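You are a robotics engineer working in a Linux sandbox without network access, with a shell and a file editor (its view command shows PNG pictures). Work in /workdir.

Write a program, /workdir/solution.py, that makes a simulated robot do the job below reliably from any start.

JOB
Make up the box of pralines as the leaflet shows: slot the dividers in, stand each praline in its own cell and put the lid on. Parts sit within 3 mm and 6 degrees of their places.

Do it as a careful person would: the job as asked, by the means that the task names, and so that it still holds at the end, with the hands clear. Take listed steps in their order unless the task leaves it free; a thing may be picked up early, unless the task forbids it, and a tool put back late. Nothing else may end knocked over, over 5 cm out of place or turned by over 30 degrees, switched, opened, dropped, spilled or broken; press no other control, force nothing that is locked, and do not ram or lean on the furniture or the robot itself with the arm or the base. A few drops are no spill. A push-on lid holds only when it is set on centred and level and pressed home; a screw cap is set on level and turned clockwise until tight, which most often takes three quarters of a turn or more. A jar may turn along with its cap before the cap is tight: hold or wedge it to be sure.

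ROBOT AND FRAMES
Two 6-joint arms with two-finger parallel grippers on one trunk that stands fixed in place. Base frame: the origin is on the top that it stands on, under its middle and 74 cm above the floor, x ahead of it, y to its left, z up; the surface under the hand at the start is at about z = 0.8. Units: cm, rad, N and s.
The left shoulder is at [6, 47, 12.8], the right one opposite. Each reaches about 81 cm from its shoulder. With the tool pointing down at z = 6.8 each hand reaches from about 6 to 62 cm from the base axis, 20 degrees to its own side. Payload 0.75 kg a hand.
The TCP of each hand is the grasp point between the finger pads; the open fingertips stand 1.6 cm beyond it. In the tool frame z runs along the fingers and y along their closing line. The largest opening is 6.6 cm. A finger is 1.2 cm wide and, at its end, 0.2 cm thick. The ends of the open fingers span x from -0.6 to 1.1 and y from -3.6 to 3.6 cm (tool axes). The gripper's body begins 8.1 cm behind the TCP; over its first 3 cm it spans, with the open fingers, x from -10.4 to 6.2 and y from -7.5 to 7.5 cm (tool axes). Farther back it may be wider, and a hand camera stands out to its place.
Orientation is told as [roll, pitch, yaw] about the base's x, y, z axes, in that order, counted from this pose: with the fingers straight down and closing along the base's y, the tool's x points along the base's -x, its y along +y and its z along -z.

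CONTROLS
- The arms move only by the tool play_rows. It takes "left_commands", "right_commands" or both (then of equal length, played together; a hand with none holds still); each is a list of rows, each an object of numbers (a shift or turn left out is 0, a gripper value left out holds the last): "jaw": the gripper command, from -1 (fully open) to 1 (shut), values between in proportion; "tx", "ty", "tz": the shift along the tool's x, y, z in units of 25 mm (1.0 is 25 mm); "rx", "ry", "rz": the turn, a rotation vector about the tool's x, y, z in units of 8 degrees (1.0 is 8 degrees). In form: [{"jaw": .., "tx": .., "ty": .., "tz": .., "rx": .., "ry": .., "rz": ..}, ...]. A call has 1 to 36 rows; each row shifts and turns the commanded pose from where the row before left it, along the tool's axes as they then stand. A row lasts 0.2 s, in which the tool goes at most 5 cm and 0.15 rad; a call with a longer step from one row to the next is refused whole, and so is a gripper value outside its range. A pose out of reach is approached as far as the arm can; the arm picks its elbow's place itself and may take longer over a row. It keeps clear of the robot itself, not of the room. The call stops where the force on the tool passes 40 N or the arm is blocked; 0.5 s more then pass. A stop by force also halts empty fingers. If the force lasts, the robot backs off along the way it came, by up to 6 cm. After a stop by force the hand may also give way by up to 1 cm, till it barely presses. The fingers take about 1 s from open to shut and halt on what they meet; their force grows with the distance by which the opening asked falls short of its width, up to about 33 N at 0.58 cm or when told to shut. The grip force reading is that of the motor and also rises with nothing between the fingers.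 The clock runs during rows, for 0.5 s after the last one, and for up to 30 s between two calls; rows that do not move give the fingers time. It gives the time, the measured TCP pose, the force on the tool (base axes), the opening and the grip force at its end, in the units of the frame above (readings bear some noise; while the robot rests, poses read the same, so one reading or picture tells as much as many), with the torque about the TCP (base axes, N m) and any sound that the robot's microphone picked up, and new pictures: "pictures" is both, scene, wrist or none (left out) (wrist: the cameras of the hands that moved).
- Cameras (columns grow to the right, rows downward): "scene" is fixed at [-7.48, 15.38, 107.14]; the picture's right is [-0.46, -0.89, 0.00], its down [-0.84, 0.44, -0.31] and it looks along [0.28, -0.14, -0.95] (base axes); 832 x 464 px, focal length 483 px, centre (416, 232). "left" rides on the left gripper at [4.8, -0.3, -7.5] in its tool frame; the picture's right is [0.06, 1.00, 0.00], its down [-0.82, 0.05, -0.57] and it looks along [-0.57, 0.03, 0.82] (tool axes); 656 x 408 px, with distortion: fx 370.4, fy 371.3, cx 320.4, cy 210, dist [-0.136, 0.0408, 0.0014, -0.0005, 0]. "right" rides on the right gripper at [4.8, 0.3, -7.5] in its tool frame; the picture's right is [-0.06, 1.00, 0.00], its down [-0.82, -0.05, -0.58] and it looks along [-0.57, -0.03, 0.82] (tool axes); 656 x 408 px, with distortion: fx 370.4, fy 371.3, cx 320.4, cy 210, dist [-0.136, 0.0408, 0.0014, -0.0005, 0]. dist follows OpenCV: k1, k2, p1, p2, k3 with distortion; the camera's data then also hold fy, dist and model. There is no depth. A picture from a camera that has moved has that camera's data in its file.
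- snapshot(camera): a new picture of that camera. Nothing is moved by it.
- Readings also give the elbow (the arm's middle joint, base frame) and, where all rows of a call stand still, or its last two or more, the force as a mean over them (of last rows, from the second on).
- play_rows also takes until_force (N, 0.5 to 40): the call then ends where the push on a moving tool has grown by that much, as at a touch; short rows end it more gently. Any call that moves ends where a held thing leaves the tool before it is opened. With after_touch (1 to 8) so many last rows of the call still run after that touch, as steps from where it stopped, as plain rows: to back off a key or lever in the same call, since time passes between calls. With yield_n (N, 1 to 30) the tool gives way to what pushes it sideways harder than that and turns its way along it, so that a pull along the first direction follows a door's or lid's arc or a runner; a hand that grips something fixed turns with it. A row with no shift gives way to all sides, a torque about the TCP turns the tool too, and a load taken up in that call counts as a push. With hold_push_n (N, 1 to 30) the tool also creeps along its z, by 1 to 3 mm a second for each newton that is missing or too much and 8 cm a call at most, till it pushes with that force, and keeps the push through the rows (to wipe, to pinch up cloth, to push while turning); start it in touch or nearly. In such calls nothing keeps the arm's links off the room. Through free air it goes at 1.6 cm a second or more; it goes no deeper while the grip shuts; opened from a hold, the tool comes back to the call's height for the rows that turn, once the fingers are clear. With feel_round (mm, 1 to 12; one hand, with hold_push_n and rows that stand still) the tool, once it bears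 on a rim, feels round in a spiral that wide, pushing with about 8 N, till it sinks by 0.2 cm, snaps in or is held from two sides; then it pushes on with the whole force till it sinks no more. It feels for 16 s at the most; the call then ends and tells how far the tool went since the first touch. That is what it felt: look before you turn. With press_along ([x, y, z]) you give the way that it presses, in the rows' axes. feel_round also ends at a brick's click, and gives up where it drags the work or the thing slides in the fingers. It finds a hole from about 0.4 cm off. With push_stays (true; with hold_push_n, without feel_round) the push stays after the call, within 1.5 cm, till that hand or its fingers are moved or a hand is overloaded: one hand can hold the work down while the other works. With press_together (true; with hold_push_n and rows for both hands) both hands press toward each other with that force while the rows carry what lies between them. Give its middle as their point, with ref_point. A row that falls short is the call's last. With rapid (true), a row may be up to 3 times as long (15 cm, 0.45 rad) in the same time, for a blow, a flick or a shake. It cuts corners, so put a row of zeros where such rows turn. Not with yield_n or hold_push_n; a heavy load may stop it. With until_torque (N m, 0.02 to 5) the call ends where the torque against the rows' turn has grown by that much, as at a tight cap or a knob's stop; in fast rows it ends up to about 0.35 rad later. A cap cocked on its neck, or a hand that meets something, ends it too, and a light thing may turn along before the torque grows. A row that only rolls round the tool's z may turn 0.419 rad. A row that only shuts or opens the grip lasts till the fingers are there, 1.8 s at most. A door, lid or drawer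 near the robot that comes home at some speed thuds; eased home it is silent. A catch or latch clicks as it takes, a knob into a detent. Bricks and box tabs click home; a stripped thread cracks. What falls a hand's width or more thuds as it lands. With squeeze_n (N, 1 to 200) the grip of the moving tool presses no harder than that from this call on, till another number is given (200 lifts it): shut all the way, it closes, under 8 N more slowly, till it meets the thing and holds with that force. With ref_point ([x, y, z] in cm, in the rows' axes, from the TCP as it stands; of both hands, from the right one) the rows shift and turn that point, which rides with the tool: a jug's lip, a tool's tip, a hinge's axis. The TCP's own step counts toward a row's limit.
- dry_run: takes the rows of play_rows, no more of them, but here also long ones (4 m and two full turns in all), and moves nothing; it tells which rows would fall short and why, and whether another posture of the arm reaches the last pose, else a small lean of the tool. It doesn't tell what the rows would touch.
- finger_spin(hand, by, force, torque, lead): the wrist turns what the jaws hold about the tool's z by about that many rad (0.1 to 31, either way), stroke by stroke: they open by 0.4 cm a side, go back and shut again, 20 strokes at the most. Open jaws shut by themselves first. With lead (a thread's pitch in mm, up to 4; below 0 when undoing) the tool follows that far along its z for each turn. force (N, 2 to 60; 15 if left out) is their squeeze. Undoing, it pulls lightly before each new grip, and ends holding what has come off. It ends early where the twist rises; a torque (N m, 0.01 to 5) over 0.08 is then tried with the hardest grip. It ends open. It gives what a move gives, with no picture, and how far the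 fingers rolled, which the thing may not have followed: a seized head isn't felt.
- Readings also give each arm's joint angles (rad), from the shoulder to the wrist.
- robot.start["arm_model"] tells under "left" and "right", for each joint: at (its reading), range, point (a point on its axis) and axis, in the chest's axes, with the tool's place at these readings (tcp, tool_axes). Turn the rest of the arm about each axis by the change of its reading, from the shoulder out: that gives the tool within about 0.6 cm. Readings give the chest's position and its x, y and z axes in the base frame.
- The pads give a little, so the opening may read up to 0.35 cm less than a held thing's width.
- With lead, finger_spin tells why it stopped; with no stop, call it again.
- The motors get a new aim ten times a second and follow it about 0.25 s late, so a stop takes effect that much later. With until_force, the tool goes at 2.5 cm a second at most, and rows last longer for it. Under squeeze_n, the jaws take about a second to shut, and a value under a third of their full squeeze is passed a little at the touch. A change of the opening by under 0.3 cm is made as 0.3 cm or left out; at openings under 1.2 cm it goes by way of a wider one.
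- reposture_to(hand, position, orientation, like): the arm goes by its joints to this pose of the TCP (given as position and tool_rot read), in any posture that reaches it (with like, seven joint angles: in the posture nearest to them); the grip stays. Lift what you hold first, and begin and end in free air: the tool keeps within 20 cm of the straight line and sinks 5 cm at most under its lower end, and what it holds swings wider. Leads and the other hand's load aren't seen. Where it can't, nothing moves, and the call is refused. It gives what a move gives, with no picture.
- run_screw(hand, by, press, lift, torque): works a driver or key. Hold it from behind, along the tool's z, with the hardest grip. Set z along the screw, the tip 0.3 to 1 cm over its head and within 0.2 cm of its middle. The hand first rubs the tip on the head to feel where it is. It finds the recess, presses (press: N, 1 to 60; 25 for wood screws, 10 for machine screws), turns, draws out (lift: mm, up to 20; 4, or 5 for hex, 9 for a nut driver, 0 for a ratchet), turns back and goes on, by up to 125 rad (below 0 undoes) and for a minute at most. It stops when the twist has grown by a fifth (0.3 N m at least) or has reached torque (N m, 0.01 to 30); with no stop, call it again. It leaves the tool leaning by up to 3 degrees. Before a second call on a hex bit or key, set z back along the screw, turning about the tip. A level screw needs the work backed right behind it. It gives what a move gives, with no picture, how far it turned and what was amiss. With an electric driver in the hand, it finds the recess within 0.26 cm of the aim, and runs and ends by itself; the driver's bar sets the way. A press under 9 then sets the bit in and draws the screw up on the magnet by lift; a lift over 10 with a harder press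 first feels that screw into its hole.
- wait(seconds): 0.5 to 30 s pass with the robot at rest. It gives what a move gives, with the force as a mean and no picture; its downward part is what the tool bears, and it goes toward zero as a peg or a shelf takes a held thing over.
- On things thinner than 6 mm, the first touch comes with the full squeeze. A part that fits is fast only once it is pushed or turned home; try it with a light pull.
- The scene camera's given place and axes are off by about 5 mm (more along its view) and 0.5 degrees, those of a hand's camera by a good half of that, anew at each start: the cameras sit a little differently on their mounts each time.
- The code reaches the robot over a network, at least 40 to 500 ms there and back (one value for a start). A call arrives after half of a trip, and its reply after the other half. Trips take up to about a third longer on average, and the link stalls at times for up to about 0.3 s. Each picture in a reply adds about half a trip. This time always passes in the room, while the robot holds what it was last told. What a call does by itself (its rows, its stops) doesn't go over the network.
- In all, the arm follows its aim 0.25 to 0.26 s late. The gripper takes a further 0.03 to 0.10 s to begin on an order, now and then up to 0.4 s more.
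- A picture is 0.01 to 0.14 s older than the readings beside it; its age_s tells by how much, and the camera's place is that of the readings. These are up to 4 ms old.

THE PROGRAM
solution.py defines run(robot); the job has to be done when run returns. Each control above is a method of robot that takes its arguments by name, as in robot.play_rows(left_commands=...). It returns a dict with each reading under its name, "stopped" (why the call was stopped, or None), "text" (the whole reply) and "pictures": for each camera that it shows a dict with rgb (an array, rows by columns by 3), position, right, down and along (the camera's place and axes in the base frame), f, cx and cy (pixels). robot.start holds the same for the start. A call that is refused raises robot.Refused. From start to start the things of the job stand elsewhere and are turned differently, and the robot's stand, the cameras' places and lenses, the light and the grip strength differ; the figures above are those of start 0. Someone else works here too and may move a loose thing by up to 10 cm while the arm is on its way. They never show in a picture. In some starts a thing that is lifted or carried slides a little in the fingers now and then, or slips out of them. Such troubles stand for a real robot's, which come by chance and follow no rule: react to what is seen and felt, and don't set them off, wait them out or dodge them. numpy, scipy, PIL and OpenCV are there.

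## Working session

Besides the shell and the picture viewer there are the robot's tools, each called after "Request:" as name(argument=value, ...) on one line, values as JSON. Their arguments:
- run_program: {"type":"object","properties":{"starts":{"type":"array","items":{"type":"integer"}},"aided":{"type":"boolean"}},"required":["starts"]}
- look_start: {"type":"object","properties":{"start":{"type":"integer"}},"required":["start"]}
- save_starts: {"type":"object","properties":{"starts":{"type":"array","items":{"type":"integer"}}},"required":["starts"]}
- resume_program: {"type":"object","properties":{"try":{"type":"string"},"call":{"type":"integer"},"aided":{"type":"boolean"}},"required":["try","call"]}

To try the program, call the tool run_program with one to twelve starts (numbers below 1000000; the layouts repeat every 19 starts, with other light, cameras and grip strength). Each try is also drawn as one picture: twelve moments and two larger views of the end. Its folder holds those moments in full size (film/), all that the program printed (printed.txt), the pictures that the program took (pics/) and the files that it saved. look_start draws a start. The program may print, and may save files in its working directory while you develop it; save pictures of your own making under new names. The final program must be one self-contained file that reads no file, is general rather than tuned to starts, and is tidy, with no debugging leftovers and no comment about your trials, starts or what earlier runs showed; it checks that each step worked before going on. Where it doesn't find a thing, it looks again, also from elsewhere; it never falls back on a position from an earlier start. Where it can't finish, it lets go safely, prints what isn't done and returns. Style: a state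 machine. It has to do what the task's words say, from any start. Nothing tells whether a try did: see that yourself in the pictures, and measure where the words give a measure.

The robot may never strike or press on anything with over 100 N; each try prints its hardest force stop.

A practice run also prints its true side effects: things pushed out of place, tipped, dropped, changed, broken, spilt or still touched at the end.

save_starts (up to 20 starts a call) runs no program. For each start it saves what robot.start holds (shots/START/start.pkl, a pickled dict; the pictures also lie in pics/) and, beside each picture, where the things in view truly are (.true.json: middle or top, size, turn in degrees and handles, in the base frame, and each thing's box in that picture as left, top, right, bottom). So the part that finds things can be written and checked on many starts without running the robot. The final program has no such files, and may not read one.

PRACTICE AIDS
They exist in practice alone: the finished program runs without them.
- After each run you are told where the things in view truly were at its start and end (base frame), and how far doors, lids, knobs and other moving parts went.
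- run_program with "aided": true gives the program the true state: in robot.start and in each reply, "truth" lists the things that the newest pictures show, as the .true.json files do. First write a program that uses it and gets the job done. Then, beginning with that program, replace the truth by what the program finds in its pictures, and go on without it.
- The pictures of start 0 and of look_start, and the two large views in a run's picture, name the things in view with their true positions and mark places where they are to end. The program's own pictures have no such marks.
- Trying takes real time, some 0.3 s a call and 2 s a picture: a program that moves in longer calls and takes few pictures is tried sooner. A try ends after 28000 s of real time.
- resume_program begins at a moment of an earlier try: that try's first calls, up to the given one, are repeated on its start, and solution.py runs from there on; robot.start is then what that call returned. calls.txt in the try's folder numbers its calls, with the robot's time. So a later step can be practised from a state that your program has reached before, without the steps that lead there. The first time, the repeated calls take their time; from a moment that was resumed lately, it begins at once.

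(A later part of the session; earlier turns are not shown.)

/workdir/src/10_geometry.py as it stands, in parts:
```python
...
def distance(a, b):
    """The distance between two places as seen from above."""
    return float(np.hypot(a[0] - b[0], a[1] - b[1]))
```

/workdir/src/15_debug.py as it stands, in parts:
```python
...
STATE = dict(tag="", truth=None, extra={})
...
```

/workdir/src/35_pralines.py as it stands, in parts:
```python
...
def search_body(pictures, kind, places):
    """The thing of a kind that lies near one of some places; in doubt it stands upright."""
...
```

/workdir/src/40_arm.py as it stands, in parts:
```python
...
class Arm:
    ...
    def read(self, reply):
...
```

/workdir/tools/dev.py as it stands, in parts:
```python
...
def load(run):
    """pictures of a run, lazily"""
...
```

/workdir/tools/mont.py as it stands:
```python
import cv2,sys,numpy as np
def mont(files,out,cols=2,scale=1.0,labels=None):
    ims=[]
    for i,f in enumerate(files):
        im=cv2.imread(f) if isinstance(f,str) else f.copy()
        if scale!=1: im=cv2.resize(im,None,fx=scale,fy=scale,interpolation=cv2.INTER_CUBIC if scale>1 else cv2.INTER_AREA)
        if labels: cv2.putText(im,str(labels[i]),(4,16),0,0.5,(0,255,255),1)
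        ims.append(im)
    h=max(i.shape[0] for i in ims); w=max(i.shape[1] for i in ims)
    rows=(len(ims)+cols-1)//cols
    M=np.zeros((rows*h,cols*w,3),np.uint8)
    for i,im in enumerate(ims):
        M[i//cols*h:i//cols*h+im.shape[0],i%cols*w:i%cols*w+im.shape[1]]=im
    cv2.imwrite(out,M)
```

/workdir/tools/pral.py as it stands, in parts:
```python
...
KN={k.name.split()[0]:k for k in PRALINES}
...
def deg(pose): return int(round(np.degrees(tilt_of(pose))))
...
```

```bash
cd /workdir && grep -h "^  approach" runs/019*/printed.txt | sed 's/\[/ /; s/\]/ /' | awk '{n[$2]++; e=sqrt($3*$3+$4*$4); if(e>1.5||$5>2.5||$5<-2.5) print}  END{for(k in n) print k, n[k]}'; grep -n "did not get" -B4 -A6 runs/019_start43/printed.txt | cut -c1-160;  grep -h "^  held" runs/019*/printed.txt | wc -l; python tools/puts.py '019*' pist,laye | cut -c1-150
```

```text
  approach 5   1.59  0.02 -0.39  0.2   0.09 -0.21 
  approach 3  -0.32 -1.65 -0.3  -0.02  0.    0.01 
  approach 3   2.07  1.1   3.4  -0.11 -0.26  0.56 
  approach 5    5.78 -11.72   3.31   0.24  -0.22   0.03 
  approach 5   2.   -2.88  1.47 -0.07 -0.03 -0.19 
  approach 5  -1.74  2.02  6.35  0.66 -0.04  0.32 
  approach 2  -1.44  0.57  0.8   0.26  0.22 -0.17 
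  approach 3   1.92  1.07  1.7   0.06  0.05 -0.07 
  approach 3  -2.09 -0.36 -0.69 -0.   -0.28 -0.03 
  approach 5   0.75  1.22  4.04  0.68 -0.11  0.06 
  approach 2  -1.61 -0.58 -1.41 -0.09 -0.01  0.21 
  approach 3   2.8  -0.27  2.94  0.09 -0.48 -0.05 
  approach 3  -2.73 -0.33 -1.61 -0.11  0.2  -0.11 
  approach 5  -0.65  1.93  5.41  0.7  -0.27  0.24 
1 145
2 119
3 41
4 21
5 20
74-  locate box 41 0.94 128 [-0.08 -1.11  1.01]
75-  locate box 42 0.68 177 [ 0.5  -0.68 -0.13]
76-  watch 0.98 137 slip [-1.28 -0.81 -6.55] at [-0.4   2.21 31.75 -2.6  -0.04  0.09]
77-  approach 5 [  5.78 -11.72   3.31   0.24  -0.22   0.03]
78:SETBACK the left hand did not get to its place
79-STATE slot_divider 123 284.2
80-  locate box 43 0.95 141 [-0.01 -0.76  0.84]
81-  locate box 44 0.7 181 [ 0.29 -0.77 -0.21]
82-  watch 0.97 119 slip [-0.74  0.02 -0.25] at [-1.31  6.77 55.87  1.31 -0.91  0.25]
83-  approach 5 [ 2.   -2.88  1.47 -0.07 -0.03 -0.19]
84-  P2 [-1.69  9.46 -2.44] [-0.2, 2.8, 3.5]
108
laye 23 123 r tilt 1 m 6.01 op 2.31 tip [-0.  -0.6  0.2] lean -9.0 yaw 90.0 rise 0.1 down [ 0.   0.4 -0.3] Fz 4.4 OFF [0.5 0.3]
laye 23 129 r tilt 0 m 4.98 op 2.24 tip [1.  0.1 1.7] lean 9.0 yaw 89.0 rise 0.1 down [-0.4  0.4 -0.7] Fz 2.6 OFF [-0.7  0.6]
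laye 40 135 r tilt 0 m 3.82 op 2.27 tip [-0.6  0.   6.8] lean 9.0 yaw 90.0 rise 0.1 down [0.3 0.2 1.8] Fz 4.0 OFF [-0.7  1.2]
laye 40 141 l tilt 90 m 0.47 op 2.2 tip [ 0.1 -0.5 -1. ] lean 18.0 yaw -90.0 rise 0.1 down [ 1.3 -0.  -0.8] Fz 6.2 OFF [ 1.8 -0.4]
laye 43 131 r tilt 0 m 5.23 op 2.32 tip [ 0.  -1.9  1.7] lean -0.0 yaw 91.0 rise 0.1 down [ 0.1 -0.3  0.7] Fz 3.9 OFF [-0.2  0.2]
laye 43 141 r tilt 2 m 2.39 op 2.32 tip [0.1 2.  0.7] lean -0.0 yaw 91.0 rise 0.1 down [-0.1 -0.1  1.4] Fz 3.6 OFF [-0.9  0. ]
laye 44 150 r tilt 0 m 5.11 op 2.3 tip [-0.7  0.1  0.8] lean -0.0 yaw 90.0 rise 0.1 down [-0.1 -0.2 -0.6] Fz 3.9 OFF [-0.1 -0.2]
laye 44 156 r tilt 0 m 5.99 op 2.32 tip [0.3 0.  1.9] lean -0.0 yaw 90.0 rise 0.1 down [-0.4  0.2 -0.5] Fz 2.6 OFF [-0.6  0.2]
laye 45 156 l tilt 0 m 7.08 op 2.3 tip [2.1 0.2 2.4] lean 0.0 yaw -89.0 rise 0.1 down [ 0.3 -0.2  1.7] Fz 3.8 OFF [ 0.6 -0.4]
laye 45 166 l tilt 0 m 5.78 op 2.3 tip [0.1 0.1 1.8] lean 0.0 yaw -89.0 rise 0.1 down [-0.9  0.6 -0.4] Fz 5.2 OFF [-1.5 -0.9]
laye 49 159 r tilt 90 m -0.5 op 2.24 tip [-0.4  0.3 -4. ] lean 9.0 yaw 91.0 rise 0.1 down [-0.9 -1.2  0.5] Fz 3.6 OFF [ 2.7 -0.8]
laye 49 176 l tilt 90 m 2.47 op 2.21 tip [ 0.3  0.3 -0.5] lean 0.0 yaw -88.0 rise 0.1 down [ 0.1 -0.8  0.6] Fz 5.8 OFF [ 0.7 -1.6]
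laye 60 126 l tilt 0 m 5.47 op 2.29 tip [ 0.8 -0.   1.5] lean 0.0 yaw -89.0 rise 0.1 down [0.3 0.8 0. ] Fz 4.0 OFF [0.5 0.8]
laye 60 132 r tilt 0 m 6.34 op 2.31 tip [-0.4 -0.1  2.1] lean 9.0 yaw 91.0 rise 0.1 down [ 0.7 -0.8  1.8] Fz 5.0 OFF [ 0.2 -0.6]
pist 23 111 r tilt 0 m 8.38 op 2.69 tip [0.  0.1 2.7] lean -0.0 yaw 44.0 rise 0.1 down [ 0.2 -0.9  0.3] Fz 4.4 OFF [ 0.1 -1. ]
pist 23 117 l tilt 1 m 7.38 op 2.75 tip [-0.  0.  2.] lean 1.0 yaw -46.0 rise 0.1 down [0.  0.7 0.4] Fz 4.7 OFF [-0.1  0.5]
pist 40 123 l tilt 1 m 5.74 op 2.74 tip [-0.3  0.5 -3.3] lean 9.0 yaw -44.0 rise 0.65 down [-1.3  0.4 -0.4] Fz 5.3 OFF [-1.1  0.1]
pist 40 129 r tilt 1 m 6.75 op 2.74 tip [0.3 0.1 3.1] lean 18.0 yaw 45.0 rise 0.1 down [ 0.8 -0.4  0.4] Fz 1.6 OFF [ 1.4 -0.2]
pist 43 119 r tilt 0 m 7.83 op 2.72 tip [-0.3 -0.3  5.8] lean -0.0 yaw 46.0 rise 0.1 down [0.2 0.2 2. ] Fz 4.4 OFF [0.3 0.3]
pist 43 125 r tilt 1 m 6.79 op 2.72 tip [-1.   0.   1.1] lean 9.0 yaw 46.0 rise 0.2 down [ 0.8 -1.7 -0.3] Fz 3.9 OFF [ 1.1 -1.2]
pist 44 124 r tilt 0 m 8.21 op 2.74 tip [-0.6 -1.1  1.1] lean -0.0 yaw 45.0 rise 0.1 down [ 0.5 -0.1 -0.4] Fz 4.3 OFF [0.4 0. ]
pist 44 144 r tilt 1 m 7.87 op 2.72 tip [ 0.  -0.7  2.1] lean 0.0 yaw 46.0 rise 0.1 down [0.6 0.5 0.5] Fz 4.4 OFF [ 1.  -0.4]
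pist 45 144 r tilt 0 m 6.97 op 2.75 tip [-0.7 -0.2  1.7] lean 18.0 yaw 46.0 rise 0.1 down [ 1.1 -0.8  0. ] Fz 3.8 OFF [ 1. -1.]
pist 45 150 l tilt 1 m 7.62 op 2.73 tip [-0.2  0.   0.9] lean 10.0 yaw -44.0 rise 0.1 down [-0.2 -0.1 -0.5] Fz 4.8 OFF [-1.1  0.3]
pist 49 147 l tilt 1 m 7.84 op 2.73 tip [-0.4  0.1 -1.3] lean 9.0 yaw -44.0 rise 0.2 down [0.3 0.1 0.5] Fz 3.0 OFF [ 1.4 -0.3]
pist 49 153 l tilt 1 m 8.4 op 2.73 tip [0.  0.1 2.3] lean 0.0 yaw -44.0 rise 0.1 down [-0.7  0.8 -0.2] Fz 2.9 OFF [-0.6  0. ]
pist 60 114 l tilt 1 m 8.15 op 2.73 tip [-0.3  0.1  2.7] lean 0.0 yaw -44.0 rise 0.1 down [ 1.2 -0.   0.2] Fz 3.6 OFF [0.9 0.1]
pist 60 120 r tilt 1 m 6.72 op 2.7 tip [-0.3 -0.1  1.8] lean 18.0 yaw 45.0 rise 0.25 down [0.3 1.5 0.8] Fz 3.6 OFF [0.7 0.5]
```

```bash
cd /workdir && cat > t52.py <<'E'
import sys;sys.path.insert(0,'tools')
from dev import *
exec(open('tools/pral.py').read())
mode=sys.argv[1]
for s in sys.argv[2:]:
    st,log,get=load(f'019_start{s}')
    for i,l in enumerate(log):
        e=l['extra']
        if 'kind' not in e or e['kind']=='lid':continue
        if not l['tag'].startswith(mode):continue
        k=KN[e['kind'].split()[0]];t0=time.time()
        T=[t for m in log[i:i+2] for t in m['truth'] or [] if t['name']==e['kind'] and distance(t['centre'],e['pose'][:3,3])<1.5]
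        t=search_body([get(i)],k,[e['pose'][:3,3]])
        print(s,i,k.name[:4],'true',T[0]['tilt'] if T else None,'est',deg(t.pose),'up/free',np.round(STATE['rival'],1),'d',10*(t.place-e['pose'][:3,3]),round(time.time()-t0,1))
E
(OMP_NUM_THREADS=1 python t52.py put 40 49 43 45 > /tmp/a.txt &  OMP_NUM_THREADS=1 python t52.py check 40 49 43 45 > /tmp/b.txt; wait); sort -k3,3 -s /tmp/a.txt | cut -c1-100; echo; sort -k3,3 -s /tmp/b.txt | cut -c1-100
```

```text
40 94 cher true 0 est 0 up/free [1.8 2.  3.7] d [ 0.19 -0.11 -0.34] 0.1
40 100 cher true 1 est 119 up/free [  1.9   2.6 118.6] d [-0.73  0.14  0.54] 0.1
40 106 cher true 1 est 83 up/free [ 1.9  2.5 83.1] d [-3.37 -3.16  0.71] 0.2
40 112 cher true 1 est 0 up/free [ 2.3  2.6 29. ] d [ 0.16  0.03 -0.  ] 0.1
40 117 cher true 1 est 119 up/free [  1.7   2.3 119.1] d [-0.77  0.46 -0.59] 0.1
49 102 cher true 1 est 0 up/free [ 1.7  2.  28.4] d [-2.36 -2.81  5.39] 0.1
49 110 cher true 1 est 34 up/free [ 1.6  2.1 33.8] d [-3.08  2.17  1.39] 0.1
49 120 cher true 1 est 85 up/free [ 1.5  2.2 85.1] d [-4.31 -4.12  2.67] 0.1
49 126 cher true 70 est 0 up/free [ 2.2  2.4 78.9] d [2.19 1.04 0.99] 0.1
49 131 cher true 62 est 30 up/free [ 1.3  1.9 30.4] d [ 0.91 -0.07  1.58] 0.1
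49 136 cher true 0 est 0 up/free [ 2.3  2.5 14. ] d [ 0.03 -0.17  0.22] 0.1
49 141 cher true 1 est 67 up/free [ 1.7  2.6 67.5] d [-3.19  2.56  2.1 ] 0.1
43 95 cher true 0 est 64 up/free [ 2.   2.5 64.2] d [-2.6  -2.5   0.59] 0.1
43 101 cher true 0 est 0 up/free [  2.    2.3 113.3] d [-1.93 -1.83  3.11] 0.1
43 107 cher true 1 est 0 up/free [ 2.   2.2 27. ] d [-1.58 -1.84  3.58] 0.1
43 113 cher true 0 est 73 up/free [ 1.7  2.1 72.5] d [-2.63 -2.61  0.93] 0.1
45 105 cher true 0 est 0 up/free [ 1.7  2.  27.5] d [-1.81 -1.97  3.23] 0.1
45 111 cher true 1 est 84 up/free [ 1.9  2.7 84. ] d [-3.77 -3.49  1.49] 0.1
45 123 cher true 0 est 0 up/free [ 2.6  2.6 17.1] d [ 0.22  0.4  -0.27] 0.1
45 128 cher true 1 est 0 up/free [ 1.9  2.2 74.3] d [-1.94  1.7   2.81] 0.1
45 138 cher true 0 est 9 up/free [2.  2.7 8.8] d [-2.9   2.64  4.78] 0.1
40 62 dark true 1 est 0 up/free [3.  4.7 2. ] d [ 0.63 -0.69 -0.12] 0.2
40 72 dark true 1 est 0 up/free [6.4 6.7 0.9] d [ 0.19  0.2  -0.11] 0.2
40 80 dark true 1 est 0 up/free [5.8 6.3 1.3] d [ 0.16  0.19 -0.49] 0.2
40 86 dark true 1 est 0 up/free [5.  5.3 1.1] d [ 0.43  0.47 -0.35] 0.2
49 73 dark true 1 est 0 up/free [6.  6.8 1.3] d [-0.62  0.64  0.25] 0.2
49 79 dark true 1 est 0 up/free [5.1 5.1 0.8] d [ 0.47  0.45 -0.16] 0.2
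49 85 dark true 2 est 0 up/free [5.4 5.3 0.7] d [ 0.65  0.6  -1.75] 0.2
49 91 dark true 1 est 0 up/free [7.9 8.  0.5] d [ 0.04  0.01 -0.45] 0.2
49 96 dark true 1 est 0 up/free [6.  6.7 1.4] d [-0.42  0.45 -0.3 ] 0.2
43 65 dark true 0 est 0 up/free [5.1 6.6 1.6] d [-0.09 -0.2   0.03] 0.2
43 71 dark true 0 est 0 up/free [5.8 6.8 1.4] d [-0.34 -0.35  0.33] 0.2
43 81 dark true 0 est 0 up/free [5.2 6.4 1.5] d [-0.35 -0.35  0.24] 0.2
43 89 dark true 1 est 0 up/free [5.8 6.4 2. ] d [0.01 0.03 0.16] 0.2
45 62 dark true 1 est 0 up/free [5.3 6.2 2.3] d [ 1.63  1.59 -2.59] 0.2
45 72 dark true 2 est 0 up/free [5.8 5.9 0.9] d [ 0.26  0.16 -0.67] 0.2
45 78 dark true 1 est 0 up/free [6.  6.6 1.1] d [-0.03  0.23 -0.03] 0.2
45 83 dark true 1 est 0 up/free [6.4 6.6 0.7] d [ 0.09  0.02 -0.46] 0.2
45 89 dark true 3 est 0 up/free [4.1 5.  1.8] d [ 0.9   0.46 -0.5 ] 0.2
45 94 dark true 0 est 0 up/free [5.9 6.1 0.7] d [-0.    0.3  -0.11] 0.2
45 99 dark true 1 est 0 up/free [5.8 5.9 0.7] d [ 0.02  0.07 -0.27] 0.2
40 135 laye true None est 0 up/free [3.9 7.7 3. ] d [-0.17  0.75 -0.4 ] 0.2
40 141 laye true 90 est 90 up/free [ 3.1  5.8 89.7] d [ 0.42 -4.33  3.14] 0.2
49 159 laye true 90 est 91 up/free [ 1.4  2.5 91.4] d [-1.06 -2.22  5.14] 0.2
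49 171 laye true None est 0 up/free [4.2 5.3 1.4] d [-0.    0.29 -0.3 ] 0.2
49 176 laye true None est 90 up/free [ 2.4  5.7 89.9] d [-0.03  0.32 -0.07] 0.2
43 131 laye true None est 0 up/free [5.3 6.5 1.7] d [-0.13  0.01  0.21] 0.2
43 141 laye true 2 est 0 up/free [6.1 6.6 1.5] d [-0.31 -0.85 -2.29] 0.2
45 156 laye true 0 est 0 up/free [7.  7.8 0.9] d [-0.28 -0.07 -0.02] 0.2
45 166 laye true None est 0 up/free [5.9 7.2 1.2] d [-0.47  0.14 -0.04] 0.2
40 123 pist true 1 est 0 up/free [6.3 6.3 0.5] d [-0.3   0.29  0.09] 0.2
40 129 pist true 1 est 0 up/free [6.8 7.6 1. ] d [ 0.22  0.3  -0.07] 0.2
49 147 pist true 1 est 0 up/free [7.8 8.3 0.7] d [ 0.36 -0.39 -0.1 ] 0.2
49 153 pist true 1 est 0 up/free [8.4 8.5 0.3] d [-0.04  0.04 -0.17] 0.2
43 119 pist true 0 est 0 up/free [8.1 8.4 0.4] d [-0.08 -0.07 -0.31] 0.2
43 125 pist true 1 est 0 up/free [7.6 7.5 0.8] d [-0.19 -0.21  0.21] 0.2
45 144 pist true 0 est 0 up/free [7.1 7.2 0.4] d [-0.1  -0.08 -0.17] 0.2
45 150 pist true 1 est 0 up/free [7.2 8.  0.9] d [-0.13  0.21 -0.32] 0.2

40 95 cher true 0 est 0 up/free [3.3 3.4 1.7] d [-1.57  0.32  5.03] 0.1
40 101 cher true 0 est 179 up/free [  3.6   4.3 179.1] d [-0.75 -0.56  2.15] 0.1
40 107 cher true 0 est 0 up/free [  2.9   3.4 176.6] d [-2.63 -2.91  6.9 ] 0.2
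40 118 cher true 0 est 0 up/free [  3.1   3.2 178.2] d [-1.66  0.29  5.  ] 0.1
49 103 cher true 0 est 0 up/free [3.3 3.4 2.6] d [-1.62 -0.47  6.42] 0.1
49 105 cher true 0 est 0 up/free [3.7 3.6 1.1] d [-0.87 -0.69  4.43] 0.1
49 111 cher true 0 est 8 up/free [2.3 2.9 7.9] d [-2.13  1.79  6.38] 0.1
49 121 cher true 0 est 175 up/free [  2.3   3.1 174.6] d [-3.85 -2.53  3.44] 0.1
49 142 cher true 0 est 0 up/free [ 3.8  3.8 31.8] d [-1.23  0.28  4.74] 0.1
43 96 cher true 0 est 0 up/free [  3.9   4.3 177.9] d [0.43 0.22 3.94] 0.1
43 102 cher true 0 est 0 up/free [ 3.7  3.7 49.8] d [-1.75 -0.57  4.38] 0.1
43 108 cher true 0 est 0 up/free [  3.6   4.  178.1] d [-0.49 -1.47  5.5 ] 0.1
43 114 cher true 0 est 0 up/free [  4.    4.2 177. ] d [-0.58 -0.42  3.19] 0.1
45 106 cher true 0 est 0 up/free [3.5 4.  2.2] d [-1.59 -2.58  7.2 ] 0.1
45 112 cher true 0 est 0 up/free [ 2.9  3.4 37. ] d [-3.45 -2.48  6.79] 0.1
45 114 cher true 0 est 177 up/free [  3.9   4.5 177.4] d [0.48 3.01 3.01] 0.1
45 116 cher true 0 est 0 up/free [ 4.2  3.7 26.3] d [-0.21 -0.3   3.94] 0.2
45 118 cher true 0 est 0 up/free [  4.2   4.3 177.8] d [0.25 1.09 4.16] 0.1
45 129 cher true 0 est 177 up/free [  3.6   4.5 176.9] d [-0.94  0.97  3.71] 0.1
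45 131 cher true 0 est 0 up/free [  4.    4.1 177.8] d [1.07 0.76 4.7 ] 0.1
45 133 cher true 0 est 0 up/free [  4.2   4.2 175. ] d [-0.18  1.64  4.87] 0.1
45 139 cher true 0 est 0 up/free [3.  3.4 8.7] d [-2.26  2.6   5.9 ] 0.1
40 63 dark true 0 est 0 up/free [5.9 5.9 0.4] d [-1.29  1.05  3.9 ] 0.2
40 73 dark true 0 est 0 up/free [6.8 8.  2.1] d [ 0.29  0.33 -0.81] 0.2
40 75 dark true 0 est 0 up/free [6.1 8.5 3.1] d [-0.18 -0.18  0.34] 0.2
40 81 dark true 0 est 0 up/free [6.3 5.6 6.9] d [-0.77 -0.92  2.82] 0.2
40 87 dark true 0 est 0 up/free [6.5 7.3 1.8] d [-0.78 -0.85  1.74] 0.2
40 89 dark true 0 est 0 up/free [6.2 8.3 2.6] d [-0.35  0.26  1.46] 0.2
49 74 dark true 0 est 0 up/free [8.3 9.2 1.9] d [-0.07 -0.    0.57] 0.2
49 80 dark true 0 est 0 up/free [5.7 6.2 1.2] d [-0.5  -0.68  1.89] 0.2
49 86 dark true 0 est 0 up/free [5.2 5.9 1.8] d [-1.06 -0.97  3.29] 0.2
49 97 dark true 0 est 0 up/free [7.8 9.3 1.9] d [-0.02 -0.13  0.07] 0.2
43 66 dark true 0 est 0 up/free [7.1 9.1 2.5] d [-0.87 -0.42  1.99] 0.2
43 72 dark true 0 est 0 up/free [7.5 9.5 2.3] d [ 0.03 -0.06  0.12] 0.2
43 82 dark true 0 est 0 up/free [7.5 9.2 1.9] d [-0.19 -0.14  0.86] 0.2
43 84 dark true 0 est 0 up/free [8.1 9.9 2.4] d [-0.56 -0.03  1.25] 0.2
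43 90 dark true 0 est 0 up/free [7.7 9.5 2.1] d [ 0.1   0.19 -0.52] 0.2
45 63 dark true 0 est 0 up/free [6.  7.7 1.6] d [-1.06 -0.61  2.76] 0.2
45 65 dark true 0 est 0 up/free [8.  8.9 1.9] d [ 0.23 -0.27 -1.06] 0.2
45 67 dark true 0 est 0 up/free [7.8 9.4 1.9] d [-0.67  0.6   3.15] 0.2
45 73 dark true 0 est 0 up/free [6.2 7.3 2. ] d [-0.78 -1.2   3.33] 0.2
45 84 dark true 0 est 0 up/free [8.  9.3 2.2] d [-0.03  0.05  0.63] 0.2
45 100 dark true 0 est 0 up/free [7.8 9.4 2. ] d [-0.28  0.26  1.4 ] 0.2
40 136 laye true None est 0 up/free [ 8.9 12.4  3.4] d [ 0.14 -0.23  1.44] 0.2
40 142 laye true 90 est 0 up/free [ 5.8  6.5 90.6] d [-0.02 -4.13  1.97] 0.2
49 160 laye true 90 est 0 up/free [5.4 5.5 1.1] d [ 0.02  0.09 -0.13] 0.2
49 162 laye true 90 est 0 up/free [5.9 9.1 3.5] d [-3.23 -1.77 12.  ] 0.2
49 177 laye true None est 17 up/free [ 6.  12.4 17. ] d [-0.06 -1.48  7.44] 0.2
43 132 laye true None est 0 up/free [ 9.1 12.2  4.7] d [ 0.13 -0.29  1.98] 0.2
43 142 laye true 0 est 0 up/free [ 8.3 12.   4.2] d [-0.03 -0.42  2.12] 0.2
45 157 laye true 0 est 0 up/free [10.1 10.3  0.5] d [-0.09  0.2   2.11] 0.2
45 167 laye true 0 est 0 up/free [ 9.9 10.2  0.6] d [0.08 0.14 1.16] 0.2
40 124 pist true 0 est 0 up/free [7.7 8.  0.5] d [-0.23  0.19  2.12] 0.2
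40 130 pist true 0 est 0 up/free [9.5 9.7 0.5] d [-0.19 -0.23  2.07] 0.2
49 148 pist true 0 est 0 up/free [9.8 9.9 0.4] d [-0.17  0.18  1.77] 0.2
49 154 pist true 0 est 0 up/free [10.9 10.9  0.3] d [-0.07  0.12  1.54] 0.2
43 120 pist true 0 est 0 up/free [10.9 10.8  0. ] d [-0.06 -0.09  1.75] 0.2
43 126 pist true 0 est 0 up/free [9.8 9.8 0.2] d [-0.06 -0.13  1.61] 0.2
45 145 pist true 0 est 0 up/free [ 9.9 10.   0.4] d [-0.22 -0.1   1.89] 0.2
45 151 pist true 0 est 0 up/free [10.3 10.2  0.1] d [-0.07 -0.07  0.5 ] 0.2
```

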